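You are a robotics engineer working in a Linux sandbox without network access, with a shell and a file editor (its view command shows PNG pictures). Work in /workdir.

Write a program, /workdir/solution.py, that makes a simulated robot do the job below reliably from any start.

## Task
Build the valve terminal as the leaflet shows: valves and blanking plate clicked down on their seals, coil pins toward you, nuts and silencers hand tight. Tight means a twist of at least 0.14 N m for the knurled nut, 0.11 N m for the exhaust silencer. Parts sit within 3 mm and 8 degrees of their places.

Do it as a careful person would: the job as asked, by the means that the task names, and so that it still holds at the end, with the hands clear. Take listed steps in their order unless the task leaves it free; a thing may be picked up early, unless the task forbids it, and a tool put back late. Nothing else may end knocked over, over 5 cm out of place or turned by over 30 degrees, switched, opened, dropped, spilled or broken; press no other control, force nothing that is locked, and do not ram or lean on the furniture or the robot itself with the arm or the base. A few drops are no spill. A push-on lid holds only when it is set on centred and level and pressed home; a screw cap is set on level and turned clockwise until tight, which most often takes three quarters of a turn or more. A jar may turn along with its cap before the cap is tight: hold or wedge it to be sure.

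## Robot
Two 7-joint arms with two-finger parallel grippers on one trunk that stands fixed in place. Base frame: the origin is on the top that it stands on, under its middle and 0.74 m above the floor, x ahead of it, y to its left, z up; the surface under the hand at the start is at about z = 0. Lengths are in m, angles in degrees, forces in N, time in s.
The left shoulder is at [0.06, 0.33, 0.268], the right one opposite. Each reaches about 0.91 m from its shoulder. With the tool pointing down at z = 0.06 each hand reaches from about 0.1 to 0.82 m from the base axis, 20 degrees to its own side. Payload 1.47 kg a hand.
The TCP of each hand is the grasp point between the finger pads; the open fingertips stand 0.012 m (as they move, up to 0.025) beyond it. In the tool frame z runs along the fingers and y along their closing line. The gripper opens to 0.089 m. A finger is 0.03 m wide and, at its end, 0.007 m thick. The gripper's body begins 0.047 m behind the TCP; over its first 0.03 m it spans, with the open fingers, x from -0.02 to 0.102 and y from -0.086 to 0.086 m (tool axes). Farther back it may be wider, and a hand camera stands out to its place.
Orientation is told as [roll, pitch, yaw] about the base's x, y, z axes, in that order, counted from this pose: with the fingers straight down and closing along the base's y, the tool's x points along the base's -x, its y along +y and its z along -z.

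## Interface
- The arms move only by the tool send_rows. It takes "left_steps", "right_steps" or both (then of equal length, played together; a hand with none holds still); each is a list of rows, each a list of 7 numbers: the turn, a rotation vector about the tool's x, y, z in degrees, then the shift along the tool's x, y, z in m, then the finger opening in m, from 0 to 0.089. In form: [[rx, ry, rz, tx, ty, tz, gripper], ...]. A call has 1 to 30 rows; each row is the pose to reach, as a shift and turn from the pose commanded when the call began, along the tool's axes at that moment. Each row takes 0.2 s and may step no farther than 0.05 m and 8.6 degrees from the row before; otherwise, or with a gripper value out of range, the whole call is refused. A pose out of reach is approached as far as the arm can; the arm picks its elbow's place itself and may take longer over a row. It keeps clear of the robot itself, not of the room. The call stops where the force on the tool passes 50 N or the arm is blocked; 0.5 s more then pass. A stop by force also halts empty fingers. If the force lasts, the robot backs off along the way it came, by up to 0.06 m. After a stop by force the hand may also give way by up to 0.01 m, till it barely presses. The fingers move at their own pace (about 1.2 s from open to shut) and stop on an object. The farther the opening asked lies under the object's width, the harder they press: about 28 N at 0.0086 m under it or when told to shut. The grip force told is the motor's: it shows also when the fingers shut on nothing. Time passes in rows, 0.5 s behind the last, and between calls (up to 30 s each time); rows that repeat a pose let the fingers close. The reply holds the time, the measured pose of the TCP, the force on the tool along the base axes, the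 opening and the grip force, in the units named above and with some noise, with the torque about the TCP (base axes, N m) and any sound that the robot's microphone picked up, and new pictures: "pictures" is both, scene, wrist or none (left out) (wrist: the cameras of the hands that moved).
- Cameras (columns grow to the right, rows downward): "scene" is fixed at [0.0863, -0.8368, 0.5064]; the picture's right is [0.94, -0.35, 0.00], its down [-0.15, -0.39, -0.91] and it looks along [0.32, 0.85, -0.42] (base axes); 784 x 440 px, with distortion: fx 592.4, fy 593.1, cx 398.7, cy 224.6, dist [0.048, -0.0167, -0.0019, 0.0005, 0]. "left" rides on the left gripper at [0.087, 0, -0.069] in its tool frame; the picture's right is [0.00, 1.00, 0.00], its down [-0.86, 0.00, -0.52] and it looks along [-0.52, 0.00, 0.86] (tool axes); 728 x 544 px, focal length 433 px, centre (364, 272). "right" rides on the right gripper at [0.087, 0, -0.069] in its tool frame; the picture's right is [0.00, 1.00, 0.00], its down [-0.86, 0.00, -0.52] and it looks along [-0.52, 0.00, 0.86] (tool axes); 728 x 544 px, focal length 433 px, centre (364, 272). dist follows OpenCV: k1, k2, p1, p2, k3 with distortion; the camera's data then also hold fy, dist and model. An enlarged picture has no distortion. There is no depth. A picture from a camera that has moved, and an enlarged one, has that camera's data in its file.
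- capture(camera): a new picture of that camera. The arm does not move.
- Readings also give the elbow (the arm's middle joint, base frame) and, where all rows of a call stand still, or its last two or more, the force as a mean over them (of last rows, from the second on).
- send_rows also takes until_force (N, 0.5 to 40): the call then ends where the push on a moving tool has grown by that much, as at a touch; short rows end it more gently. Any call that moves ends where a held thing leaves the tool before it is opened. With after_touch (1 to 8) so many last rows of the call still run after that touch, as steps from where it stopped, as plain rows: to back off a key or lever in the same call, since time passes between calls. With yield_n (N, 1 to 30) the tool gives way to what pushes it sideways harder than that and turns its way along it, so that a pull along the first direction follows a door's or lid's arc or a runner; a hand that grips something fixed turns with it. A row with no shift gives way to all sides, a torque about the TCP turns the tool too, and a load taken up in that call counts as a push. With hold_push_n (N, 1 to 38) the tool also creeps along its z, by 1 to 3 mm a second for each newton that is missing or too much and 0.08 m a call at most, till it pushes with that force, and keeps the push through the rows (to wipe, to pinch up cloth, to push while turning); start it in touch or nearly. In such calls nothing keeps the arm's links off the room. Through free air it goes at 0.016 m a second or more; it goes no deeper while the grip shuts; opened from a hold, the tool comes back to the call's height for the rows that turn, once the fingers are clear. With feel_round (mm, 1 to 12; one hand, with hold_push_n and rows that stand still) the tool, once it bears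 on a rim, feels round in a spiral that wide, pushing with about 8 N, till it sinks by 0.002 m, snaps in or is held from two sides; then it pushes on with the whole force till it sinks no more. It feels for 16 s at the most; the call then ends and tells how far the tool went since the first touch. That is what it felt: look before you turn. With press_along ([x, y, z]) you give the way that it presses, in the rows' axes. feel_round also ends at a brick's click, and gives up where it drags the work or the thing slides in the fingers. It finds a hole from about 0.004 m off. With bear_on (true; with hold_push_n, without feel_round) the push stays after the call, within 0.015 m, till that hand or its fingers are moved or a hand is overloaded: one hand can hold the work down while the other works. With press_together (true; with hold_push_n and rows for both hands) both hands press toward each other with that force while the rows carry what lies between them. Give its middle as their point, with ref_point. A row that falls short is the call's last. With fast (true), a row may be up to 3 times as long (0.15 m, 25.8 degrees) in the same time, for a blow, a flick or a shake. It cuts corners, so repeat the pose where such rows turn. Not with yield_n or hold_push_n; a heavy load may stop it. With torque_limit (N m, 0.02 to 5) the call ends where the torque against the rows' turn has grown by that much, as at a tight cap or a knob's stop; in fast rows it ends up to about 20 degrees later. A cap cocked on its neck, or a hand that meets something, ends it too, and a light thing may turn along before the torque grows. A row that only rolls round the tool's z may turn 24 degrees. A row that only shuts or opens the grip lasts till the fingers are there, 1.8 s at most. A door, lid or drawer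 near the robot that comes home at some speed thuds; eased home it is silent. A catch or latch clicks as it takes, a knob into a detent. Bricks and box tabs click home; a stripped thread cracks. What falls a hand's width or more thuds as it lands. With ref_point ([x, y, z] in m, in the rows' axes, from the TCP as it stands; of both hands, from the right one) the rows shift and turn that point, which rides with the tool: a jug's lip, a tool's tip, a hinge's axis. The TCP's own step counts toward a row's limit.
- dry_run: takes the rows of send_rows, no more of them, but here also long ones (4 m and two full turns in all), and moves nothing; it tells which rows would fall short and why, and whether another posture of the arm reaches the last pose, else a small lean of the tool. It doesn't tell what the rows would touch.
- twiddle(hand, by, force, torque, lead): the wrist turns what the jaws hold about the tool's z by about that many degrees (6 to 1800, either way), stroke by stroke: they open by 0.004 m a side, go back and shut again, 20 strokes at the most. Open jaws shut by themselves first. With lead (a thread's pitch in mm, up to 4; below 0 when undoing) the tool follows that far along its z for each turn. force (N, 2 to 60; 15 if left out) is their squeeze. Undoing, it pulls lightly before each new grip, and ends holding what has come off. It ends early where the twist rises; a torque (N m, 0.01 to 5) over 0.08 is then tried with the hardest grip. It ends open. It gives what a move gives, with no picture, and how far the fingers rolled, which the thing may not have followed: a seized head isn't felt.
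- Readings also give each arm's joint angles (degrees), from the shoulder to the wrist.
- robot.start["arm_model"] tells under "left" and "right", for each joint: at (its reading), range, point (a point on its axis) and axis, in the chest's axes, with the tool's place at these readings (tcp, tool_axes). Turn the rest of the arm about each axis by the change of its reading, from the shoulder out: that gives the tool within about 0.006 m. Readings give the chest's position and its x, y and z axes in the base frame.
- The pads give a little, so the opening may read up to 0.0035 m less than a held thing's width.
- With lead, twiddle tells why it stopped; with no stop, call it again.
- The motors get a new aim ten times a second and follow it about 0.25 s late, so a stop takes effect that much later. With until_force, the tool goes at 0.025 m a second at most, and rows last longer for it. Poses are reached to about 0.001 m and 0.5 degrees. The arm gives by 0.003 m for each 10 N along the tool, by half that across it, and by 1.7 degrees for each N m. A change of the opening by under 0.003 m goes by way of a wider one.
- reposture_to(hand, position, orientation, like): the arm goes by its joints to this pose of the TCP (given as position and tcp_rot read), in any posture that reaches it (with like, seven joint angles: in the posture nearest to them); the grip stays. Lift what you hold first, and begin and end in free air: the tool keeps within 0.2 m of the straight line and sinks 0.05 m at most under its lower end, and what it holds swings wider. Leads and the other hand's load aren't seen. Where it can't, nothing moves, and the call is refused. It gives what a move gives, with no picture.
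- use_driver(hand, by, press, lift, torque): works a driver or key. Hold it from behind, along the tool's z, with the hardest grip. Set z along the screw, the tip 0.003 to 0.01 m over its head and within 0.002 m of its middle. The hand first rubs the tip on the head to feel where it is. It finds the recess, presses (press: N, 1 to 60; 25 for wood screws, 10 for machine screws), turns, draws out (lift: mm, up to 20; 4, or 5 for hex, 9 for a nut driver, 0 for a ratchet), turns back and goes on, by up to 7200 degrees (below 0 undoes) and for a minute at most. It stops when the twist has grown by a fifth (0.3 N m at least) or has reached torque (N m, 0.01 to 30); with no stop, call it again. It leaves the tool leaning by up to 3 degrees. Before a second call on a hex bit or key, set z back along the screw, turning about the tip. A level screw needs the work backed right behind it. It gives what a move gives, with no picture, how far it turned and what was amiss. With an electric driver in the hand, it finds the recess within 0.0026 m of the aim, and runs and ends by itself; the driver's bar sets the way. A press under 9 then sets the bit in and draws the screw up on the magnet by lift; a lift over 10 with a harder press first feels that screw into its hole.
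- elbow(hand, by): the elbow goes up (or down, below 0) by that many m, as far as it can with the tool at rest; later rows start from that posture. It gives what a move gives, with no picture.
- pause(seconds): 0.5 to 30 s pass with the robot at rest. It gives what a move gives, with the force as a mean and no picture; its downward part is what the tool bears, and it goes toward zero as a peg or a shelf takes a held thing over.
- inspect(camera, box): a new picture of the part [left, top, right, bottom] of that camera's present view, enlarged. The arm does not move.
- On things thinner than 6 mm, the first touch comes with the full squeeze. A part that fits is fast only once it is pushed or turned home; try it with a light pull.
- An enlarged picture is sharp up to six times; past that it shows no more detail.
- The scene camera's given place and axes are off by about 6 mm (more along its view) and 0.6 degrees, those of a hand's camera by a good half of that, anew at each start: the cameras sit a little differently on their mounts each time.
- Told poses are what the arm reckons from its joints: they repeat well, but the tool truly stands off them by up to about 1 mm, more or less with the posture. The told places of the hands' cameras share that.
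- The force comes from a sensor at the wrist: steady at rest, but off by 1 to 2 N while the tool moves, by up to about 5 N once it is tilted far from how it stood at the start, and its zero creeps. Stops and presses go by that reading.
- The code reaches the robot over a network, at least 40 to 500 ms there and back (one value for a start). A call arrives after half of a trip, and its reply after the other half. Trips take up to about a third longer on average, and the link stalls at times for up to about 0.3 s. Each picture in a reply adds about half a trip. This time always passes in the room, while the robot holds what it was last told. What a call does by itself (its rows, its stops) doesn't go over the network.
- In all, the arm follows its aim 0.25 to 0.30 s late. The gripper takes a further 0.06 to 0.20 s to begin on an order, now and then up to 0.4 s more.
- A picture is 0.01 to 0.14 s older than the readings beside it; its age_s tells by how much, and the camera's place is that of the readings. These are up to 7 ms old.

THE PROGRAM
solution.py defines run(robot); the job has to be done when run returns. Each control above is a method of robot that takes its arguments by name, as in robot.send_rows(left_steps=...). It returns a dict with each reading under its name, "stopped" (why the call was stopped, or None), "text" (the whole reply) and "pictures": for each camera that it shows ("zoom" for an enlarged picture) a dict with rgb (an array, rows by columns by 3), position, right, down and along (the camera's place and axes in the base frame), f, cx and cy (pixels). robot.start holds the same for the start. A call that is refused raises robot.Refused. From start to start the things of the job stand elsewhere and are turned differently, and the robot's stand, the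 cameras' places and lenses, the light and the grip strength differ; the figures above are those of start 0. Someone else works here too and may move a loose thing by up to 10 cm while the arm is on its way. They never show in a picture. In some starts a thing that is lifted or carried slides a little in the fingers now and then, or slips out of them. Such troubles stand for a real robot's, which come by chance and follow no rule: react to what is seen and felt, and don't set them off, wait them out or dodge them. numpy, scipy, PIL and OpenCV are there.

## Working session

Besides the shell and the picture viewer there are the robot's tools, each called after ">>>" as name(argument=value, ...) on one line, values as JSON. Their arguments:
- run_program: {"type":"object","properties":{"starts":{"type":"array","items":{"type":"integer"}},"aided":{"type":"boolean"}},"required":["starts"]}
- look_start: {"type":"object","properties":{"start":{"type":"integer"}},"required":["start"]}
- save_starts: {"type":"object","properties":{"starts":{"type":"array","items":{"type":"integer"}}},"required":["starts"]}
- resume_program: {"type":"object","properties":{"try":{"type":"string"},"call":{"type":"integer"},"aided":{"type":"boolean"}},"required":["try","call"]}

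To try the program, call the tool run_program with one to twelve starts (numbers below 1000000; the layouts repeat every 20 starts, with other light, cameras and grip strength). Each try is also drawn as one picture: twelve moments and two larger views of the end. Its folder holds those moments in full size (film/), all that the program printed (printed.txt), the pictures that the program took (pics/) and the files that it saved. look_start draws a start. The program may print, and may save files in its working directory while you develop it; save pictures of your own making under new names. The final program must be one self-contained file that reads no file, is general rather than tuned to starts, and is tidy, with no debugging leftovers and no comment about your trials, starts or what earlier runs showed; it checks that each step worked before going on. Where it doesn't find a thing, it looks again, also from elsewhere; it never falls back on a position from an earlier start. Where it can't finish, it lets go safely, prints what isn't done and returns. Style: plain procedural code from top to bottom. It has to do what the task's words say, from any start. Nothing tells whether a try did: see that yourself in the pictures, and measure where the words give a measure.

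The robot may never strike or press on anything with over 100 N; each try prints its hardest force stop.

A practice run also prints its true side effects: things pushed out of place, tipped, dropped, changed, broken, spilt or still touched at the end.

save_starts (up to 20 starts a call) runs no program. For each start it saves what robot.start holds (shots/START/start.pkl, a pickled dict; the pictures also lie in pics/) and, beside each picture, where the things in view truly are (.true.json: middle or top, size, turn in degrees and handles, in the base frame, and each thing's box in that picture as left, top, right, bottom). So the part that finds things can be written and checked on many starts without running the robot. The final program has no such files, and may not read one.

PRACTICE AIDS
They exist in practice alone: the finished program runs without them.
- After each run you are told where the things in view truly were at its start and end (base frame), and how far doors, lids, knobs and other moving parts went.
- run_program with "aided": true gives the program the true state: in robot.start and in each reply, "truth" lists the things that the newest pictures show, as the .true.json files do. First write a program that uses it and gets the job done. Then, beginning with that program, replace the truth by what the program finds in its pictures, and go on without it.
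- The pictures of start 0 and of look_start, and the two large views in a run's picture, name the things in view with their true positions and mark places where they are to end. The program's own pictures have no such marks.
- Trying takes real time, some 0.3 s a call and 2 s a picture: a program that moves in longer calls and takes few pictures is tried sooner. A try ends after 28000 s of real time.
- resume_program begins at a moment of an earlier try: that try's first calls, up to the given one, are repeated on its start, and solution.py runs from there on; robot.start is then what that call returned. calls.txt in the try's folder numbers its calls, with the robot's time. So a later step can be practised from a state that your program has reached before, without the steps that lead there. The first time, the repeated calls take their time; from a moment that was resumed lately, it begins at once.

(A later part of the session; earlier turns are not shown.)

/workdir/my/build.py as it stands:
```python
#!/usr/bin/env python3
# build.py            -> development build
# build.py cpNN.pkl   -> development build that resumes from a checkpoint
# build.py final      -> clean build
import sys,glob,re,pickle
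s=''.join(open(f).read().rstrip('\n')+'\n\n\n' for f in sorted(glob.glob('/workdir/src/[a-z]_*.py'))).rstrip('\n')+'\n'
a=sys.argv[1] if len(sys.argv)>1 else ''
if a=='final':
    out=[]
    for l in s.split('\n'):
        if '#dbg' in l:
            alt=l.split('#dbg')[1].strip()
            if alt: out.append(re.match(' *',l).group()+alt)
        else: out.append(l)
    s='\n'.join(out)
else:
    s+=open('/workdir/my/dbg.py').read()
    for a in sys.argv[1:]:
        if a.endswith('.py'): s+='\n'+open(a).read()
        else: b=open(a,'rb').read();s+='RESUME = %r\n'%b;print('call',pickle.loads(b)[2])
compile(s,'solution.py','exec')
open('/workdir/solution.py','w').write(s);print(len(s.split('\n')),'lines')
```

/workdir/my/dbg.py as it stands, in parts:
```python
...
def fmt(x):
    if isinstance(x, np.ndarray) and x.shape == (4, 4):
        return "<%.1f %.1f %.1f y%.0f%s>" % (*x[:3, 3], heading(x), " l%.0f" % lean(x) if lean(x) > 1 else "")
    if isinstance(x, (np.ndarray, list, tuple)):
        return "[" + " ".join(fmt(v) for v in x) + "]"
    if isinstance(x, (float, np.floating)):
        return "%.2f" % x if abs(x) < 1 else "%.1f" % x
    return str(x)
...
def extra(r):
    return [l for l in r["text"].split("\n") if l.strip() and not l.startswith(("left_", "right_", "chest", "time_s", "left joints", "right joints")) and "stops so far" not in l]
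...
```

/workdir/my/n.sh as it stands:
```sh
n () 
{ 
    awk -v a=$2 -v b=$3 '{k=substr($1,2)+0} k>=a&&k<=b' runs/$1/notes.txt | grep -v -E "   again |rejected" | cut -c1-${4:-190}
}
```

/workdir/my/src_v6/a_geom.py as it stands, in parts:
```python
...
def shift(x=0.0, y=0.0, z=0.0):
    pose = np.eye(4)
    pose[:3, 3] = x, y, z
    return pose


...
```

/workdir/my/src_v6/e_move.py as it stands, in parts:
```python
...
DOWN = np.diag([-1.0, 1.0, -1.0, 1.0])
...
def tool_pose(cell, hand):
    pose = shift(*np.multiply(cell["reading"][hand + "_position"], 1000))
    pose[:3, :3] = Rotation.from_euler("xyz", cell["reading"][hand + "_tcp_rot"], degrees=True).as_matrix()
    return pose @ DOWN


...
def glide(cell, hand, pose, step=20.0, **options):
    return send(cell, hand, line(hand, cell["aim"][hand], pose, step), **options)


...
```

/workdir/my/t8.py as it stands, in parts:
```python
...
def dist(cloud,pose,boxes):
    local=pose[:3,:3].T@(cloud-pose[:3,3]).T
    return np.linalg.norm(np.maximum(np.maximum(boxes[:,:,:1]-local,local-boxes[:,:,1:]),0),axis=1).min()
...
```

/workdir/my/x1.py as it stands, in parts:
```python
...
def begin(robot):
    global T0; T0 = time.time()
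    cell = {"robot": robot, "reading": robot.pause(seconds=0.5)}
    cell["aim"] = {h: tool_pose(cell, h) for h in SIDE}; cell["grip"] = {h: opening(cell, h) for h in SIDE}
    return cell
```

```bash
cd /workdir; awk '$1>=150&&$1<=156||$1>=185&&$1<=188||$1>=223&&$1<=226||$1>=519&&$1<=522||$1>=797&&$1<=802' runs/029_start71/trace.txt | sed 's/; the commanded pose.*//' | cut -c1-250; . my/n.sh;  n 029_start73 173 215 200 | grep -v -E "marks|found|askew| dry "; n 029_start77 606 620 200 | grep -v -E "marks|found|askew| dry "; n 029_start68 680 730 200 | grep -v -E "held|marks|found|askew| dry | off "
```

```text
150 246.1 left <207.7 320.7 91.4 y142 l30> [0.22 1.2 0.99] w 59.7 0.0 F [0.20 0.40 0.40] J [-16, -33, 38, 167, 8, 69, -30] {'fast': True} []
152 250.0 left <179.5 341.8 29.8 y142 l30> [-0.61 1.5 0.92] w 59.7 0.1 F [0.10 0.50 0.30] J [-17, -24, 38, 176, 4, 52, -26] {'until_force': 7} []
153 251.7 left <180.4 342.0 29.6 y142 l30> [0.29 1.7 0.72] w 50.2 27.4 F [0.00 0.30 0.20] J [-17, -23, 38, 176, 4, 52, -26] {} []
155 254.3 left <180.0 342.0 34.7 y142 l30> [-0.11 1.7 -6.2] w 50.2 27.7 F [0.40 0.30 -0.80] J [-16, -25, 38, 176, 5, 54, -27] {'until_force': 7.2} ["stopped in row 9 (left hand): the force on the tool changed by as much as was asked
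156 255.6 left <180.0 342.0 34.7 y142 l30> [0.00 0.00 0.00] w 57.8 0.2 F [0.10 0.50 -0.10] J [-16, -25, 38, 176, 5, 54, -27] {} []
185 306.0 left <173.0 347.3 58.4 y-168 l45> [0.85 -0.32 0.99] w 20.5 0.2 F [1.4 1.5 3.0] J [-33, -7, 23, 161, 4, 70, -2] {'until_force': 7} []
186 307.9 left <172.3 347.1 58.3 y-168 l45> [0.15 -0.52 0.89] w 9.9 28.3 F [0.10 0.10 0.20] J [-33, -7, 23, 161, 4, 70, -2] {} []
188 310.5 left <171.8 347.2 63.3 y-168 l45> [-0.35 -0.42 -6.1] w 9.9 28.1 F [0.30 0.50 -0.90] J [-33, -8, 23, 161, 4, 71, -2] {'until_force': 7.2} ["stopped in row 9 (left hand): the force on the tool changed by as much as was asked
223 358.4 left <169.2 348.0 65.2 y-164 l30> [3.2 0.92 5.1] w 20.5 0.0 F [0.20 0.70 -0.20] J [-22, -30, 12, 173, 8, 66, -2] {'until_force': 7} ["left hand out of reach, approached as far as the arm can: row 14 (row 14: the arm would meet the robot's b
224 360.0 left <169.2 348.0 65.2 y-164 l30> [3.2 0.92 5.1] w 9.9 28.1 F [0.20 0.40 -0.30] J [-22, -29, 12, 173, 8, 66, -2] {} []
226 363.0 left <168.5 347.7 70.9 y-164 l30> [2.5 0.62 -1.2] w 9.9 28.0 F [0.10 0.60 -1.5] J [-22, -32, 11, 173, 8, 68, -3] {'until_force': 7} ["stopped in row 10 (left hand): the force on the tool changed by as much as was asked
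519 683.9 left <175.2 340.8 27.6 y-28 l45> [-0.06 0.20 0.45] w 60.1 0.1 F [0.70 0.90 -0.70] J [-73, -21, 94, 163, 12, 62, 155] {'until_force': 7} []
520 685.8 left <175.5 340.8 27.1 y-28 l45> [0.24 0.20 -0.05] w 50.2 27.1 F [0.70 1.0 -0.40] J [-73, -21, 95, 163, 12, 61, 155] {} []
522 688.3 left <175.8 340.6 30.5 y-28 l45> [0.54 0.00 -8.6] w 50.2 26.9 F [0.70 0.90 -1.1] J [-71, -21, 92, 163, 11, 62, 155] {'until_force': 7} ["left hand out of reach, approached as far as the arm can: row 8 (row 8: the arm would meet the robot's 
797 1074.2 left <172.6 336.6 30.4 y155 l30> [-0.06 0.03 0.69] w 59.7 0.1 F [-0.10 0.20 -0.20] J [64, -36, -67, 172, -44, 68, 18] {'until_force': 7} []
798 1075.8 left <172.7 336.5 30.5 y155 l30> [0.04 -0.07 0.79] w 50.2 28.0 F [0.00 0.10 0.10] J [63, -36, -67, 172, -44, 68, 18] {} []
800 1078.5 left <173.1 337.2 35.2 y154 l30> [0.44 0.63 -6.5] w 50.2 27.7 F [-0.30 0.70 -0.90] J [62, -38, -65, 172, -43, 70, 18] {'until_force': 7.1} ["left hand out of reach, approached as far as the arm can: row 9 (row 9: the arm would meet the rob
801 1080.0 left <204.2 321.9 83.9 y155 l30> [0.50 0.17 -6.5] w 50.5 28.4 F [0.10 0.60 -1.3] J [66, -42, -58, 164, -34, 80, 18] {} []
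802 1083.1 left <304.7 513.6 53.2 y162 l30> [-0.42 0.38 -7.7] w 50.5 27.8 F [0.00 0.30 -0.70] J [76, -39, -98, 139, -54, 80, 0] {'fast': True} []
#173 sits 0.86 1.0 [-0.49 -0.02 -0.76] [-0.73 0.31 -0.32] 
#173 ===== 7 valve green t 296.4 real 576
#175 plan right direct 18.7 w 50 <464.4 -8.8 0.0 y-166> <466.6 -17.5 36.8 y104> <390.1 -34.5 71.2 y-90> <390.1 -43.5 34.4 y-0> 0
#177 close look True True [0.69 0.87 0.00] 0.28 
#180 held 0.89 1.0 change [-0.42 -0.13 0.01] [0.03 0.18 0.05] [0.62]
#184 held 0.82 1.0 change [0.12 0.18 0.05] [0.02 -0.14 -0.31] [0.54 0.47 0.39 0.41 0.37 0.34]
#184 off [-0.00 0.18 30.7] [-0.27 0.23 0.08]
#186 held 0.74 1.0 change [0.10 -0.15 0.03] [0.04 -0.01 0.71] [0.46 0.42 0.36 0.38 0.36 0.34]
#186 off [-0.13 0.01 16.1] [-0.12 0.44 -0.54]
#187 lowered [-0.05 -0.83 15.6] [-0.20 -0.10 1.3]
#188    > the right tool went since the first touch: [0.0002, 0.0006, -0.0002]
#188 felt [-0.04 -0.28 15.1]
#189    > the right tool went since the first touch: [-0.0023, -0.0002, 0.0005]
#189 felt [-3.0 -0.43 15.8]
#193 held 0.83 1.0 change [-0.20 0.06 0.05] [0.03 -0.15 -0.56] [0.54 0.48 0.40 0.41 0.37 0.35]
#193 off [-0.17 0.31 30.4] [-0.32 0.28 0.69]
#195 held 0.73 1.0 change [-0.18 0.04 0.03] [0.02 -0.00 -0.59] [0.46 0.42 0.37 0.39 0.34 0.34]
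#195 off [0.06 0.02 15.3] [0.31 -0.14 0.70]
#196 lowered [-0.04 -0.31 15.2] [-0.20 -0.10 0.50]
#197    > the right tool went since the first touch: [-0.001, -0.0006, -0.0039]
#197 felt [1.6 1.0 11.3]
#198    > the right tool went since the first touch: [-0.0002, 0.0012, 0.002]
#198 felt [0.94 1.8 13.0]
#201 held 0.84 1.0 change [0.09 -0.07 0.04] [0.01 -0.04 0.75] [0.55 0.50 0.40 0.46 0.37 0.38]
#201 off [-2.9 1.1 27.9] [0.02 0.46 0.23]
#203 held 0.68 1.0 change [0.02 -0.02 0.03] [0.03 0.05 -0.11] [0.45 0.41 0.36 0.38 0.32 0.34]
#203 off [-0.12 0.49 15.4] [0.22 0.70 0.37]
#205 held 0.71 1.0 change [-0.20 0.07 0.03] [0.01 0.08 -0.97] [0.45 0.41 0.36 0.37 0.33 0.34]
#205 off [-0.14 0.33 15.0] [0.33 0.69 1.3]
#207 held 0.71 1.0 change [-0.05 0.06 0.03] [-0.00 0.07 -0.22] [0.44 0.41 0.34 0.38 0.33 0.32]
#207 off [-0.58 -0.05 14.4] [0.05 0.26 0.24]
#209 held 0.73 1.0 change [0.01 -0.01 0.03] [-0.00 0.10 -0.01] [0.44 0.40 0.35 0.37 0.32 0.32]
#209 off [-0.49 -0.05 14.3] [0.13 0.25 0.23]
#210 lowered [-0.87 -0.93 15.1] [-1.0 -0.70 3.2]
#211    > the right tool went since the first touch: [-0.0029, 0.0012, -0.0047]
#211 felt [1.6 2.1 10.9]
#212    > the right tool went since the first touch: [-0.0002, 0.0009, 0.001]
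#212 felt [1.8 2.6 12.1]
#606 sits 0.66 1.0 [-0.21 0.35 0.07] [-0.15 0.27 0.00] 
#606 ===== 19 silencer brown t 1202.5 real 2379
#607 plan left direct 0.00 w 19.6 <269.1 -140.4 0.0 y-0> <269.1 -140.4 59.2 y-140> <389.7 98.7 78.5 y-110> <389.7 98.7 19.3 y30> 0
#609 close look True True [4.3 -4.7 0.00] 0.00 
#610 plan left direct 0.13 w 19.6 <273.4 -145.1 0.0 y-0> <273.4 -145.1 59.2 y180> <389.7 98.7 78.5 y-110> <389.7 98.7 19.3 y70> 0
#612 close look True True [0.50 -0.90 0.00] 0.00 
#615 held 0.80 1.0 change [1.0 -0.58 0.01] [-0.02 -0.06 0.00] [0.45]
#619 held 0.81 1.0 change [-0.34 -0.01 0.01] [-0.00 -0.12 0.00] [0.53 0.49 0.42 0.38 0.40 0.38]
#619 off [-0.79 -0.67 33.3] [-0.03 -0.03 -0.06]
#680 sits 0.80 1.0 [0.29 0.81 0.11] [0.23 -0.29 0.00] 
#680 ===== 19 silencer brown t 1618.8 real 2882
#683 plan left put down 20.1 w 19.6 <183.1 -202.1 -0.0 y-0> <182.2 -197.2 58.5 y100 l15> <460.4 245.4 58.5 y169 l15> <465.3 244.5 0.0 y69> 0
#686 close look True True [0.55 -0.47 0.00] 0.00 
#692    > left hand out of reach, approached as far as the arm can: row 1 (row 1: the arm would meet the other arm; short by 0.004 m and 0.0 degrees)
#693    > left hand out of reach, approached as far as the arm can: row 7 (row 7: the arm would meet the other arm; short by 0.004 m and 0.0 degrees)
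#694    > heard: thud
#702    > left hand out of reach, approached as far as the arm can: row 3 (row 3: the arm would meet the other arm; short by 0.002 m and 8.0 degrees)
#703    > left hand out of reach, approached as far as the arm can: row 1 (row 1: the arm would meet the other arm; short by 0.002 m and 8.0 degrees)
#712    > left hand out of reach, approached as far as the arm can: row 2 (row 2: the arm would meet the other arm; short by 0.003 m and 10.0 degrees)
#717 examined silencer [102.5 -192.3 12.0] 0.48 <137.5 -189.6 10.5 y-175 l91> 
#724 plan right put down 36.0 w 19.6 <137.5 -189.6 10.5 y-175 l91> <84.8 -187.9 30.2 y-176 l63> <507.8 -118.1 52.0 y148 l30> <490.4 -105.5 0.0 y128> 0
#726 close look True True [0.40 -0.24 0.00] 0.22 
```

```bash
cd /workdir; awk '$1>=684&&$1<=698' runs/029_start68/trace.txt | sed 's/; the commanded pose.*//; s/out of reach, approached as far as the arm can//' | cut -c1-270; python3 - <<'E'
import glob,re,collections,math
C=collections.Counter()
for f in glob.glob('/workdir/runs/02[4789]*/notes.txt'):
    for l in open(f):
        if '=====' in l:k=l.split()[3]
        if ' plan ' in l and ' direct ' in l:
            P=[[float(x) for x in p.split()[:2]] for p in re.findall('<(.*?)>',l)]
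            C[k,l.split()[6],math.dist(P[0],P[1])>6]+=1
print(sorted(C.items()))
E
cat my/x1.py; cat > my/x6.py <<'E'
def run(robot):
    cell = begin(robot); hand = "left"; cell["grip"][hand] = 40
    at = cell["aim"][hand]
    for f in (7, 9, 12):
        glide(cell, hand, shift(z=12) @ at, 1.0, until_force=f); st(cell, "pull %s" % f, hand)
        glide(cell, hand, at, 3); st(cell, "back", hand)
    for z in range(2, 14, 2):
        glide(cell, hand, shift(z=z) @ at, 1.0); st(cell, "z %s" % z, hand)
def st(cell, name, hand):
    r = cell["reading"]; print(name, fmt(tool_pose(cell, hand) @ DOWN), r[hand + "_contact_force"], r[hand + "_moment"], [e[:150] for e in extra(r)])
E
python3 my/build.py my/x1.py my/x6.py
```

```text
684 1634.2 left <175.6 -179.6 126.6 y100 l15> [-3.5 -0.20 0.45] w 30.0 0.0 F [-0.90 1.3 -1.0] J [18, 18, 59, 128, -28, 30, 17] {'fast': True} []
685 1635.4 left <179.2 -178.7 126.8 y100 l15> [0.10 0.70 0.65] w 30.0 0.0 F [-0.80 1.0 -1.1] J [18, 18, 59, 128, -28, 30, 17] {} []
687 1640.1 left <182.3 -197.4 58.2 y100 l15> [0.07 0.33 0.43] w 30.0 0.1 F [-1.5 0.80 -1.3] J [32, 29, 43, 124, -43, 25, 27] {'until_force': 7} []
688 1642.2 left <182.6 -197.4 58.1 y100 l15> [0.37 0.33 0.33] w 19.2 23.9 F [-0.80 0.90 -0.80] J [32, 29, 43, 124, -43, 25, 27] {} []
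690 1646.5 left <183.3 -197.5 69.7 y100 l15> [1.1 0.23 -0.07] w 19.2 23.5 F [-0.60 0.60 -1.6] J [31, 28, 45, 124, -41, 26, 26] {'until_force': 7} []
691 1648.4 left <179.2 -179.0 126.2 y100 l15> [0.10 0.40 0.05] w 19.2 22.8 F [-0.90 1.2 -1.2] J [19, 18, 58, 128, -28, 30, 16] {} []
692 1649.7 left <179.8 -179.2 150.5 y100 l15> [-280.6 -424.5 59.3] w 19.2 23.2 F [-0.70 1.0 -1.5] J [13, 16, 64, 127, -24, 33, 13] {'fast': True} ['left hand : row 1 (row 1: the arm would meet the other arm; short by 0.004 m and 0.0 degrees)']
693 1652.9 left <179.4 -179.0 152.7 y100 l15> [-0.40 0.20 -9.8] w 19.2 23.4 F [-0.50 1.1 -1.1] J [-1, 52, 90, 122, -66, 59, 39] {'until_force': 4.0} ['left hand : row 7 (row 7: the arm would meet the other arm; short by 0.004 m and 0.0 degrees)']
694 1654.6 left <179.4 -179.0 152.7 y100 l15> [0.00 0.00 0.00] w 26.4 0.0 F [-0.60 1.2 -1.0] J [-1, 52, 90, 122, -66, 59, 39] {} ['heard: thud']
695 1656.0 left <179.3 -179.0 152.7 y100 l15> [-0.10 0.00 0.00] w 29.2 0.1 F [-0.40 1.4 -0.80] J [-1, 52, 90, 122, -66, 59, 39] {} []
696 1658.0 left <178.2 -173.8 172.2 y100 l15> [-0.34 0.10 0.18] w 29.2 0.1 F [-1.1 1.2 -1.0] J [0, 70, 100, 121, -78, 77, 44] {} []
697 1659.6 left <176.3 -162.8 216.1 y100 l15> [-0.29 -0.39 0.61] w 29.2 0.0 F [-0.90 1.2 -1.3] J [-2, 68, 106, 120, -73, 81, 42] {} []
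698 1663.2 left <173.5 -138.5 240.0 y-14> [-0.19 -0.23 0.00] w 88.8 0.2 F [0.10 0.20 -0.90] J [10, 75, 112, 106, -68, 106, -72] {'fast': True} []
[(('blank', '30', False), 2), (('blank', '50', False), 36), (('coil', '28', False), 112), (('coil', '28', True), 8), (('coil', '36', False), 7), (('coil', '36', True), 5), (('nut', '18.6', False), 147), (('nut', '18.6', True), 6), (('seal', '30', False), 8), (('seal', '48', False), 145), (('seal', '48', True), 8), (('silencer', '19.6', False), 66), (('valve', '50', False), 129), (('valve', '50', True), 7)]
def tr(cell, hand="right"):
    r = cell["robot"].capture(camera="scene"); T = r["truth"]; T = T["things"] if isinstance(T, dict) else T
    print([(t["name"][-4:], [round(x * 1000) for x in t["centre"]], t.get("yaw"), t.get("tilt")) for t in T if t["name"] in ("knurled nut",) and t["centre"][1] < -0.03])
def st(cell, tag, hand="right"):
    r = cell["reading"]; print(tag, r["time_s"], fmt(tool_pose(cell, hand) @ DOWN), "w", fmt(opening(cell, hand)), r[hand + "_gripper_force"], "F", fmt(r[hand + "_contact_force"]), "M", r[hand + "_moment"], "J7", r[hand + "_joint angles"][6], extra(r))
def begin(robot):
    global T0; T0 = time.time()
    cell = {"robot": robot, "reading": robot.pause(seconds=0.5)}
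    cell["aim"] = {h: tool_pose(cell, h) for h in SIDE}; cell["grip"] = {h: opening(cell, h) for h in SIDE}
    return cell
1852 lines
```

>>> resume_program(try="029_start71", call=154)

```text
start 71: the program ran to its end; ended at 272 s after 13 calls; force stops 0; side effects: vt yellow is still touched; picture: runs/030_start71/film.png
truly, at the start (base frame, m): seal plate middle [0.275, 0.216, 0.012], turned -90.0 degrees; solenoid coil middle [0.342, -0.161, 0.014], turned -173.0 degrees; seal plate middle [0.274, 0.154, 0.012], turned -90.0 degrees; solenoid coil middle [0.463, -0.009, 0.014], turned 134.0 degrees; seal plate middle [0.274, 0.092, 0.012], turned -90.0 degrees; seal plate middle [0.274, 0.03, 0.012], turned -90.0 degrees; solenoid coil middle [0.204, -0.069, 0.014], turned 148.0 degrees; seal plate middle [0.273, -0.032, 0.012], turned -90.0 degrees; solenoid coil middle [0.529, -0.22, 0.014], turned 43.0 degrees; switching valve middle [0.166, 0.352, 0.033], turned 141.0 degrees; knurled nut middle [0.183, 0.091, 0.006], turned -1.0 degrees; switching valve middle [0.483, 0.212, 0.033], turned 73.0 degrees; knurled nut middle [0.328, 0.158, 0.006], turned 67.0 degrees; blanking plate middle [0.471, 0.121, 0.009], turned 171.0 degrees; switching valve middle [0.172, 0.147, 0.033], turned 88.0 degrees; knurled nut middle [0.254, -0.101, 0.006], turned 114.0 degrees
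truly, at the end (base frame, m): seal plate middle [0.39, 0.192, 0.032], turned -90.0 degrees; seal plate middle [0.39, 0.156, 0.032], turned -90.0 degrees; solenoid coil middle [0.463, -0.009, 0.014], turned 134.0 degrees; seal plate middle [0.39, 0.12, 0.032], turned -90.0 degrees; seal plate middle [0.39, 0.084, 0.032], turned -90.0 degrees; solenoid coil middle [0.204, -0.069, 0.014], turned 148.0 degrees; seal plate middle [0.39, 0.048, 0.032], turned -90.0 degrees; solenoid coil middle [0.529, -0.22, 0.014], turned 43.0 degrees; switching valve middle [0.167, 0.352, 0.043], turned 142.0 degrees; switching valve middle [0.483, 0.212, 0.033], turned 73.0 degrees; knurled nut middle [0.328, 0.158, 0.006], turned 67.0 degrees; blanking plate middle [0.39, 0.12, 0.044], turned 91.0 degrees; switching valve middle [0.172, 0.147, 0.033], turned 88.0 degrees; switching valve middle [0.47, 0.506, 0.033], turned -26.0 degrees; knurled nut middle [0.444, 0.303, 0.006], turned -135.0 degrees; exhaust silencer middle [0.505, 0.058, 0.026], turned 36.0 degrees
pull 7 <180.2 341.7 35.0 y142 l30> [0.1, 0.4, -1.0] [-0.04, 0.0, 0.04] ["stopped in row 8 (left hand): the force on the tool changed by as much as was asked; the commanded pose now lies on the row's line, as far along as th"]
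back <180.8 342.2 29.7 y142 l30> [0.2, 0.4, 0.4] [-0.06, -0.02, 0.06] []
pull 9 <179.9 342.5 34.7 y142 l30> [-0.3, 0.6, -1.7] [-0.06, -0.03, 0.04] ["stopped in row 9 (left hand): the force on the tool changed by as much as was asked; the commanded pose now lies on the row's line, as far along as th"]
back <180.7 341.6 29.6 y142 l30> [0.1, 0.3, -0.9] [-0.04, -0.02, 0.03] []
pull 12 <180.7 341.8 39.9 y142 l31> [0.3, 0.5, -0.9] [-0.06, 0.02, 0.06] []
back <180.9 341.2 29.6 y142 l31> [-1.7, -0.6, 6.7] [0.08, -0.02, 0.09] []
z 2 <181.2 341.2 29.7 y142 l31> [0.3, 0.2, 0.7] [-0.01, -0.03, 0.03] []
z 4 <180.5 341.1 32.3 y142 l31> [0.3, 0.3, -0.9] [-0.03, 0.02, 0.03] []
z 6 <180.9 341.1 34.2 y142 l31> [0.5, 0.3, -0.8] [-0.04, 0.03, 0.05] []
z 8 <180.6 341.4 35.5 y142 l31> [0.5, 0.5, -1.0] [-0.06, 0.05, 0.06] []
z 10 <180.7 341.3 37.8 y142 l31> [0.6, 0.1, -1.0] [-0.01, 0.03, 0.04] []
z 12 <180.8 341.6 40.1 y142 l31> [0.5, 0.4, -1.1] [-0.03, 0.06, 0.06] []
```

```bash
cd /workdir && ls src my | head -80 && wc -l src/*.py && cat src/h_job.py
```

```text
my:
ba.py
base0.py
build.py
cal.pkl
cp.pkl
crop.py
dbg.py
dims.py
e1.py
e2.py
e3.py
e4.py
e5.py
heldviews.py
m0.png
m0.py
m1.png
m2.png
m3.png
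m4.png
mkcp.py
mont.py
n.sh
nutz.py
off.py
p1.py
p2.py
pdrop.py
preach.py
scene1.pkl
scene10.pkl
scene12.pkl
scene13.pkl
scene15.pkl
scene17.pkl
scene19.pkl
scene2.pkl
scene3.pkl
scene5.pkl
scene6.pkl
scene9.pkl
show.py
slips.py
src_v1
src_v2
src_v3
src_v4
src_v5
src_v6
sub.py
sum.py
t.png
t1.py
t10.py
t11.py
t12.py
t13.py
t14.py
t15.py
t16.py
t17.py
t18.py
t19.py
t2.png
t2.py
t20.py
t3.py
t4.py
t5.py
t6.py
t7.py
t8.py
t9.py
tile.py
tw.sh
x1.py
x2.py
x3.py
x5.py
  138 src/a_geom.py
  127 src/b_models.py
  188 src/c_fit.py
  250 src/d_scene.py
  215 src/e_move.py
  244 src/f_stock.py
  189 src/g_plan.py
  400 src/h_job.py
 1751 total
# ---------------------------------------------------------------- handling one part

SQUEEZE = {"seal": 6.0}
# How far above its seat a part first meets the pins, the stem or the port.
ENTRY = {"seal": 12, "blank": 8, "valve": 8, "coil": 36, "nut": 9, "silencer": 11}
# The torque to tighten to (N m) and the length of the thread.
THREADS = {"nut": (0.2, 7.5), "silencer": (0.18, 5.0)}
LEAD, SNUG = 1.25, 0.07


def holding(cell, hand, width):
    return cell["reading"][hand + "_gripper_force"] > 4 and max(1, width - 5) < opening(cell, hand) < width + 3


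def heard(cell, sound):
    return any(row.startswith("heard") and sound in row for row in cell["reading"]["text"].splitlines())


def measure_held(cell, part, view, sliding):
    """Find how the part sits in the fingers. Tells whether the picture bears that out."""
    tool, kind, fingers = view["fingers"][1], part["kind"], [view["fingers"]]
    views = [dict(view, open=np.ones_like(view["open"]))]
    guesses = [(*sweep(views, SHAPES[kind], tool @ part["held"], lattice(1.5, 0.5, tool[:3, :2].T), 0.6, fingers),
                [3, 1, 0.1, 0.2, 0.3])]
    for tilt in (0, -6, 6, -12, 12) if sliding else ():
        pose = moved(tool @ part["held"], tool @ shift(z=15), [0, 0, 0, 0, tilt, 0])
        score, pose = sweep(views, SHAPES[kind], pose, lattice(12, 1, tool[:3, 0:3:2].T), 0.6, fingers)
        guesses.append((0.9 * score, pose, [5, 1, 5, 0.5, 10]))
    _, pose, freedom = max(guesses, key=first)
    pose, share = refine(views, SHAPES[kind], pose, np.array(freedom + [2 * (SYMMETRY[kind] > 1)]), (1.5, 1, 0.6), fingers, tool)
    note("held", share, likeness(views, kind, pose, fingers), "change", (inverse(tool) @ pose)[:3, 3] - part["held"][:3, 3], rotation_vector(inverse(tool) @ pose @ inverse(part["held"])), [g[0] for g in guesses])  #dbg
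    part["held"] = inverse(tool) @ pose
    return share > 0.45 and likeness(views, kind, pose, fingers) > 0.6


def back_away(cell, hand, width):
    """Open the fingers a little and draw the hand back from what it held."""
    set_grip(cell, hand, width + 7)
    glide(cell, hand, cell["aim"][hand] @ shift(z=-20), 8)
    glide(cell, hand, cell["aim"][hand] @ shift(z=-45))


def comes_free(cell, hand, pull=4.0):
    """Raise what the hand grips a little, with no more than a light pull. Tells whether it came along."""
    push = max(0, cell["reading"][hand + "_contact_force"][2])
    return glide(cell, hand, shift(z=12) @ cell["aim"][hand], 1.0, until_force=min(40, pull + push))


def approach(cell, part, plan):
    """Go to the part and look at it once more. Gives the pose to grip it in, or None if it isn't as planned."""
    hand, planned = plan["hand"], part["pose"]
    cell["grip"][hand] = min(WIDE, plan["width"] + PLAY)
    arrived = travel(cell, hand, stand_off(planned @ plan["grasp"], cell["grip"][hand]))
    view = look(cell, hand)
    take_stock(cell, [view], part)
    seen = any(other is part for other in cell["parts"])
    note("close look", arrived, seen, (part["pose"] - planned)[:3, 3], angle_between(planned, part["pose"]), truth_gap(cell, part["kind"], part["pose"]))  #dbg
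    take = part["pose"] @ plan["grasp"]
    if not (arrived and seen) or apart(planned, part["pose"]) > 6 or angle_between(planned, part["pose"]) > 8:
        return None
    if clearance(obstacles(cell, part), take, gripper_boxes(cell["grip"][hand])) < -2:
        return None
    return shift(*(cell["aim"][hand] - view["fingers"][1])[:3, 3]) @ take


def started(part, plan):
    """Whether the part already stands on its pins, stem or port."""
    return plan["direct"] and in_line(part["kind"], part["pose"], plan["goal"], ENTRY[part["kind"]] + 1)


def pick_up(cell, part, plan, take):
    """Grip the part and, unless it is started on its seat, lift it. Tells whether the hand holds it."""
    hand, above = plan["hand"], cell["aim"][plan["hand"]]
    if not glide(cell, hand, take, 5, until_force=7) and not plan["rough"]:
        if np.linalg.norm((cell["aim"][hand] - take)[:3, 3]) > 3:
            glide(cell, hand, above)
            return False
    set_grip(cell, hand, 0 if plan["rough"] else plan["width"] - SQUEEZE.get(part["kind"], 10.0))
    part["held"] = inverse(plan["grasp"])
    if plan["rough"]:
        plan["width"] = opening(cell, hand) + 1
    elif holding(cell, hand, plan["width"]):
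        view = look(cell, hand)
        part["held"][2, 3] = (inverse(view["fingers"][1]) @ part["pose"])[2, 3]
        measure_held(cell, part, view, False)
    if holding(cell, hand, plan["width"]):
        if started(part, plan) or comes_free(cell, hand, 7) and glide(cell, hand, above, 15):
            return True
    note("no hold", opening(cell, hand))  #dbg
    back_away(cell, hand, max(plan["width"], opening(cell, hand)))
    return False


def as_seen(cell, view, seat, others):
    """Where this view shows the seat, going by the edges of the manifold and the mounted parts near it."""
    things = [(SHAPES["manifold"], cell["manifold"])]
    things += [(SHAPES[part["kind"]], part["pose"]) for part in cell["parts"] if part["mounted"]]
    edges = np.vstack([np.c_[apply(pose, shape["edges"][:, :3]),
                             (shape["edges"][:, 3:12].reshape(-1, 3) @ pose[:3, :3].T).reshape(-1, 9),
                             shape["edges"][:, 12]] for shape, pose in things])
    near = np.linalg.norm(edges[:, :2] - seat[:2, 3], axis=1) < (24 if seat[2, 3] > 50 else 65)
    marks = {"edges": edges[near], "corners": seat[None, :3, 3],
             "planes": [planes @ inverse(pose) for shape, pose in things for planes in shape["planes"]]}
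    _, error = sweep([view], marks, np.eye(4), lattice(3, 0.5), 0.6, others)
    error, share = refine([view], marks, error, np.array([3, 3, 0.3, 0, 0, 0]), (1.2, 0.8, 0.6), others)
    note("marks", share, error[:3, 3])  #dbg
    return error @ seat if share > 0.4 else seat


def aim(cell, part, plan):
    """Bring the held part right above its goal, by what the camera shows of both. Gives the goal as seen, or None."""
    hand, kind, goal = plan["hand"], part["kind"], plan["goal"]
    moved_on = travel(cell, hand, shift(z=ENTRY[kind] + 22) @ goal @ inverse(part["held"]), part)
    for attempt in range(5):
        if not (moved_on and holding(cell, hand, plan["width"])):
            return None
        view = look(cell, hand)
        well_held = measure_held(cell, part, view, True) and (kind != "nut" or abs(part["held"][0, 3]) < 3)
        if plan["direct"] and not well_held:
            return None
        now = view["fingers"][1] @ part["held"]
        if plan["direct"] and attempt < 2:
            goal = as_seen(cell, view, plan["goal"], [view["fingers"], (SHAPES[kind], now)])
        note("off", (now - goal)[:3, 3], rotation_vector(now @ inverse(goal)))  #dbg
        over = shift(z=ENTRY[kind] + 6) @ goal
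        straight = angle_between(now, over) < (1.5 if attempt else 0.7)
        if attempt == 4 or straight and attempt and apart(now, over) < (0.5 if plan["direct"] else 3):
            break
        gain = 0.6 if attempt and apart(now, over) < 1.5 else 1.0
        change = shift(*gain * (over - now)[:3, 3]) if straight else over @ inverse(now)
        moved_on = glide(cell, hand, change @ cell["aim"][hand], 5)
    return goal


def height_above(cell, hand, part, goal):
    return (tool_pose(cell, hand) @ part["held"] - goal)[2, 3]


def lower(cell, hand, part, goal, force, beyond):
    """Lower the part toward the goal, and so far beyond it, until it bears."""
    glide(cell, hand, shift(z=-height_above(cell, hand, part, goal) - beyond) @ cell["aim"][hand], 1.5, until_force=force)
    note("lowered", (tool_pose(cell, hand) @ part["held"] - goal)[:3, 3], cell["reading"][hand + "_contact_force"])  #dbg


def feel_in(cell, hand, force):
    send(cell, hand, [cell["aim"][hand]] * 3, hold_push_n=force, feel_round=3)
    cell["aim"][hand] = tool_pose(cell, hand)


def slide_on(cell, part, plan, goal):
    """Thread a seal onto its pins or a coil onto its stem. Tells whether it went on."""
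    hand, release = plan["hand"], shift(z=plan["short"]) @ goal
    lower(cell, hand, part, release, 5, 2)
    if height_above(cell, hand, part, release) > 2.5 and holding(cell, hand, plan["width"]):
        feel_in(cell, hand, 8)
        note("felt", (tool_pose(cell, hand) @ part["held"] - goal)[:3, 3])  #dbg
        glide(cell, hand, shift(z=max(0, -1 - height_above(cell, hand, part, release))) @ cell["aim"][hand], 3)
    return height_above(cell, hand, part, release) < 2.5


def click_down(cell, part, plan, goal):
    """Press a valve or the blanking plate onto its seal. Tells whether it latched."""
    hand = plan["hand"]
    lower(cell, hand, part, goal, 10, 5)
    for force in (15, 25):
        if not heard(cell, "snap") and holding(cell, hand, plan["width"]):
            feel_in(cell, hand, force)
            note("felt", (tool_pose(cell, hand) @ part["held"] - goal)[:3, 3])  #dbg
    return heard(cell, "snap") or height_above(cell, hand, part, goal) < 1.5 and not comes_free(cell, hand)


def upside_down(cell, part, plan):
    """Change the plan for a nut that slides down its stem without taking the thread: it is to be turned over."""
    for _, end in goals(obstacles(cell, part), part, plan, plan["goal"], free_spots(cell, plan["hand"], part)):
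        if not end["direct"]:
            plan.update(end, rest=end["rest"] @ OVER["nut"])
            note("UPSIDE DOWN", plan["goal"])  #dbg
            return


def start_thread(cell, part, plan, goal):
    """Set a nut or silencer on its thread and turn it under a light push. Tells whether the thread took."""
    hand, width, (_, length) = plan["hand"], plan["width"], THREADS[part["kind"]]
    lower(cell, hand, part, goal, 3.5, 0)
    if height_above(cell, hand, part, goal) > length + 2.5 and holding(cell, hand, width):
        feel_in(cell, hand, 4)
        note("felt", (tool_pose(cell, hand) @ part["held"] - goal)[:3, 3])  #dbg
    if height_above(cell, hand, part, goal) > length + 3 or not holding(cell, hand, width):
        return False
    axis = cell["aim"][hand] @ shift(*part["held"][:2, 3])
    sweep_left = 150 + SIDE[hand] * cell["reading"][hand + "_joint angles"][6]
    send(cell, hand, [moved(cell["aim"][hand], axis, [0, 0, 0, 0, 0, angle]) for angle in np.arange(8, sweep_left, 8)][:27],
         hold_push_n=3, torque_limit=SNUG)
    cell["aim"][hand][2, 3] = tool_pose(cell, hand)[2, 3]
    height = height_above(cell, hand, part, goal)
    note("first", height, cell["reading"][hand + "_contact_force"])  #dbg
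    if part["kind"] == "nut" and height < 3 and comes_free(cell, hand):
        upside_down(cell, part, plan)
        return False
    return height < length + 1.5 and holding(cell, hand, width)


def turn_back(cell, hand, pose, width):
    """Let go and turn to this pose, with the fingers barely open so that they pass the neighbours."""
    cell["grip"][hand] = width + 5
    send(cell, hand, [cell["aim"][hand]] + line(hand, cell["aim"][hand], pose, 10, 20), fast=True)


def screw_tight(cell, part, plan, goal):
    """Run a nut or silencer down in half turns, then tighten it. Tells whether it came tight."""
    hand, width, (torque, _) = plan["hand"], plan["width"], THREADS[part["kind"]]
    if not start_thread(cell, part, plan, goal):
        return False
    half_turns = 2 * height_above(cell, hand, part, goal) / LEAD
    height = goal[2, 3] + {"nut": 4, "silencer": 33}[part["kind"]] + tip_reach(width)
    axis = shift(*apply(cell["aim"][hand], (part["held"][0, 3], 0, 0))[:2], height)
    stroke = [axis @ turn(z=bearing(hand, axis) + 270 - angle) @ DOWN @ shift(z=LEAD * angle / 360 - 1.3)
              for angle in range(0, 181, 20)]
    # The fingers open wide after the tightening, so it has to end with them across the row of valves.
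    across = min((axis @ turn(z=heading(cell["manifold"]) + angle) @ DOWN for angle in (-55, 125)),
                 key=lambda pose: abs(wrist_roll(hand, pose) - 40))
    efforts = [{"torque": share * torque, "force": force}
               for share, force in ((1, 20), (1, 24), (1, 28), (0.87, 28), (0.87, 32), (0.77, 32))]
    for count in range(24):
        turn_back(cell, hand, stroke[0], width)
        # The pads may slide round on a part that is down already, so the grip hardens once it should be.
        set_grip(cell, hand, width - 5 - np.clip(count - half_turns, 0, 4))
        if not (efforts and holding(cell, hand, width)):
            break
        if not send(cell, hand, stroke, fast=True, torque_limit=SNUG):
            turn_back(cell, hand, across, width)
            command(cell, "twiddle", hand=hand, by=30, **efforts.pop(0))
            cell["aim"][hand], cell["grip"][hand] = tool_pose(cell, hand), opening(cell, hand)
            note("twiddle", count, half_turns, extra(cell["reading"]), opening(cell, hand), across @ DOWN, tool_pose(cell, hand) @ DOWN)  #dbg
            if "rose to the torque" in cell["reading"]["text"]:
                return True
    return False


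FASTEN = {"seal": slide_on, "coil": slide_on, "valve": click_down, "blank": click_down,
          "nut": screw_tight, "silencer": screw_tight}


def fit_on_seat(views, kind, seat, reach, others):
    """The pose of a part within this reach of its seat, and the share of its edges that fit."""
    _, pose = sweep(views, SHAPES[kind], seat, lattice(reach, 0.5), 0.6, others)
    freedom = np.array([3, 3, reach / 4, 2, 2, 5 * (SYMMETRY[kind] > 1)])
    return refine(views, SHAPES[kind], pose, freedom, (1.5, 1, 0.7), others)


def sits(cell, view, part, seat):
    """Whether the view shows the part on its seat."""
    kind, others = part["kind"], nearby(known_things(cell, part), seat[:3, 3])
    seat = as_seen(cell, view, seat, [(SHAPES[kind], seat)])
    pose, share = fit_on_seat([view], kind, seat, 2, others)
    note("sits", share, likeness([view], kind, pose, others), (pose - seat)[:3, 3], rotation_vector(pose @ inverse(seat)), truth_near(cell, kind, middle_of(kind, seat)))  #dbg
    return (share > 0.35 and apart(pose, seat) < 2.2 and angle_between(pose, seat) < 6
            and likeness([view], kind, pose, others) > 0.6)


def set_aside(cell, part, plan):
    """Put what the hand holds down on a free spot, just as it is held."""
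    hand, width, cloud, now = plan["hand"], plan["width"], obstacles(cell, part), cell["aim"][plan["hand"]]
    low = shift(*-now[:2, 3], -lowest(now, gripper_boxes(width))) @ now
    leave = min((spot @ turn(z=angle) @ low for spot in free_spots(cell, hand, part) for angle in range(0, 360, 30)),
                key=lambda pose: strain(hand, pose) + crowding(cloud, [pose, pose @ shift(z=-65)], width, WIDE)
                + apart(pose, now) / 100 + angle_between(pose, now) / 90)
    if travel(cell, hand, shift(z=60) @ leave, part) or holding(cell, hand, width):
        glide(cell, hand, shift(z=(leave - cell["aim"][hand])[2, 3]) @ cell["aim"][hand], 3, until_force=4)
    note("set aside", cell["aim"][hand] @ DOWN)  #dbg


def put_down(cell, part, plan, goal):
    lower(cell, plan["hand"], part, goal, 4, 3)
    return True


def deliver(cell, part, plan):
    """Carry the held part to its goal and leave it there. Tells whether it is where the plan wanted it."""
    hand, width, placed = plan["hand"], plan["width"], False
    for attempt in range(0 if plan["rough"] else 3):
        place = FASTEN[part["kind"]] if plan["direct"] else put_down
        goal = plan["goal"] if started(part, plan) and not attempt else aim(cell, part, plan)
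        placed = goal is not None and place(cell, part, plan, goal)
        if placed or not holding(cell, hand, width):
            break
        if not comes_free(cell, hand):
            set_grip(cell, hand, width + 7)
            break
    if not placed and holding(cell, hand, opening(cell, hand)):
        set_aside(cell, part, plan)
    back_away(cell, hand, max(width, opening(cell, hand) - 4))
    if placed and plan["direct"] and not sits(cell, look(cell, hand), part, plan["rest"]):
        return any(sits(cell, view, part, plan["rest"]) for view in look_round(cell, plan["rest"][:3, 3], 180))
    return placed


def next_move(cell, parts, seat, failed):
    """The first of these parts that can be taken, and the plan for it."""
    for hand in SIDE:
        if twisted(cell, hand):
            park(cell, hand)
    for part in parts:
        plan = choose_plan(cell, part, seat, failed)
        if plan:
            return part, plan
    return None, None


def on_thread(kind, pose, seat):
    """The pose of a nut or silencer, set straight if it is seen about on the thread of this seat."""
    x, y, z = middle_of(kind, pose) - middle_of(kind, seat)
    caught = np.hypot(x, y) < 3.5 and -3 < z < THREADS[kind][1] - 1 and abs(pose[2, 2]) > 0.95
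    return shift(x / 2, y / 2, max(z, 0)) @ seat if caught else pose


def install(cell, kind, colour, seat):
    """Fetch a part of this sort and mount it on the seat. Tells whether that worked."""
    failed = []
    for _ in range(20):
        for entry in itertools.islice(cell["missing"], 4):
            search(cell, *entry)
        cell["missing"].clear()
        if not loose_parts(cell, kind, colour):
            search_everywhere(cell, kind, colour)
        parts = sorted(loose_parts(cell, kind, colour), key=lambda part: apart(part["pose"], seat))
        if parts and kind in SLIDES and in_line(kind, parts[0]["pose"], seat, 2.5):
            parts[0].update(pose=seat, mounted=True)
            return True
        if parts and kind in THREADS:
            parts[0]["pose"] = on_thread(kind, parts[0]["pose"], seat)
        part, plan = next_move(cell, parts, seat, failed)
        if plan is None:
            return False
        take = approach(cell, part, plan)
        held = take is not None and pick_up(cell, part, plan, take)
        if not held:
            failed.append(part["pose"] @ plan["grasp"])
        if held and deliver(cell, part, plan):
            part.update(pose=plan["rest"], mounted=plan["direct"])
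            if part["mounted"]:
                return True
        elif take is not None:
            forget(cell, part, cell["aim"][plan["hand"]][:3, 3])
    return False


# ---------------------------------------------------------------- the job

STATIONS = {"yellow": 2, "green": 1, "red": -1, "blue": -2}
# Tightening a nut drags the coil under it round by about this angle, so the coil is set on that much ahead.
DRAG = 2.0


def steps():
    """The leaflet's steps in order: the part, its colour and its seat on the manifold."""
    valves = [(colour, PITCH * station) for colour, station in STATIONS.items()]
    return ([("seal", "orange", shift(0, PITCH * station, DECK)) for station in range(2, -3, -1)]
            + [("blank", "grey", shift(0, 0, 34.4))]
            + [("valve", colour, shift(0, y, 34.4)) for colour, y in valves]
            + [("coil", "black", shift(9, y, 64.4) @ turn(z=DRAG)) for _, y in valves]
            + [("nut", "grey", shift(9, y, 91.3)) for _, y in valves]
            + [("silencer", "brown", shift(0, y, 19.3)) for y in (122, -122)])


def out_of_place(cell):
    """The mounted parts that a last look round doesn't show on their seats. The seals are covered by now."""
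    views = [view for y in (-70, 70) for view in look_round(cell, apply(cell["manifold"], (0, y, 0)), 190)]
    amiss = []
    for part in cell["parts"]:
        kind, seat = part["kind"], part["pose"]
        pose, share = fit_on_seat(views, kind, seat, 6, nearby(known_things(cell, part), seat[:3, 3]))
        off = np.linalg.norm(middle_of(kind, pose) - middle_of(kind, seat))
        note("last", kind, share, off, angle_between(pose, seat))  #dbg
        if kind != "seal" and (share < 0.3 or off > 3 or angle_between(pose, seat) > 8):
            amiss.append((kind, part["colour"], seat))
    return amiss


def run(robot):
    cell = {"robot": robot, "reading": robot.start, "parts": [], "fixed": [(SHAPES["robot"], np.eye(4))],
            "clutter": np.zeros((0, 3)), "backdrop": {}, "before": None, "missing": [],
            "mount": dict.fromkeys(SIDE, np.eye(4)), "tint": dict.fromkeys(SIDE), "grip": dict.fromkeys(SIDE, WIDE)}
    cell["aim"] = {hand: tool_pose(cell, hand) for hand in SIDE}
    left = steps()
    left, resumed = resume(cell, left)  #dbg
    if resumed or survey(cell):  #dbg if survey(cell):
        while left:
            kind, colour, seat = left[0]
            checkpoint(cell, left)  #dbg
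            if colour not in HUES and not any(part["mounted"] for part in cell["parts"] if part["kind"] == kind):
                picture_terminal(cell)
            if not install(cell, kind, colour, cell["manifold"] @ seat):
                break
            left.pop(0)
        note("LAST LOOK")  #dbg
        left = left or out_of_place(cell)
    for hand in SIDE:
        park(cell, hand)
    print("Not done: " + ", ".join(f"{colour} {kind}" for kind, colour, _ in left) if left else "The terminal is built.")
```

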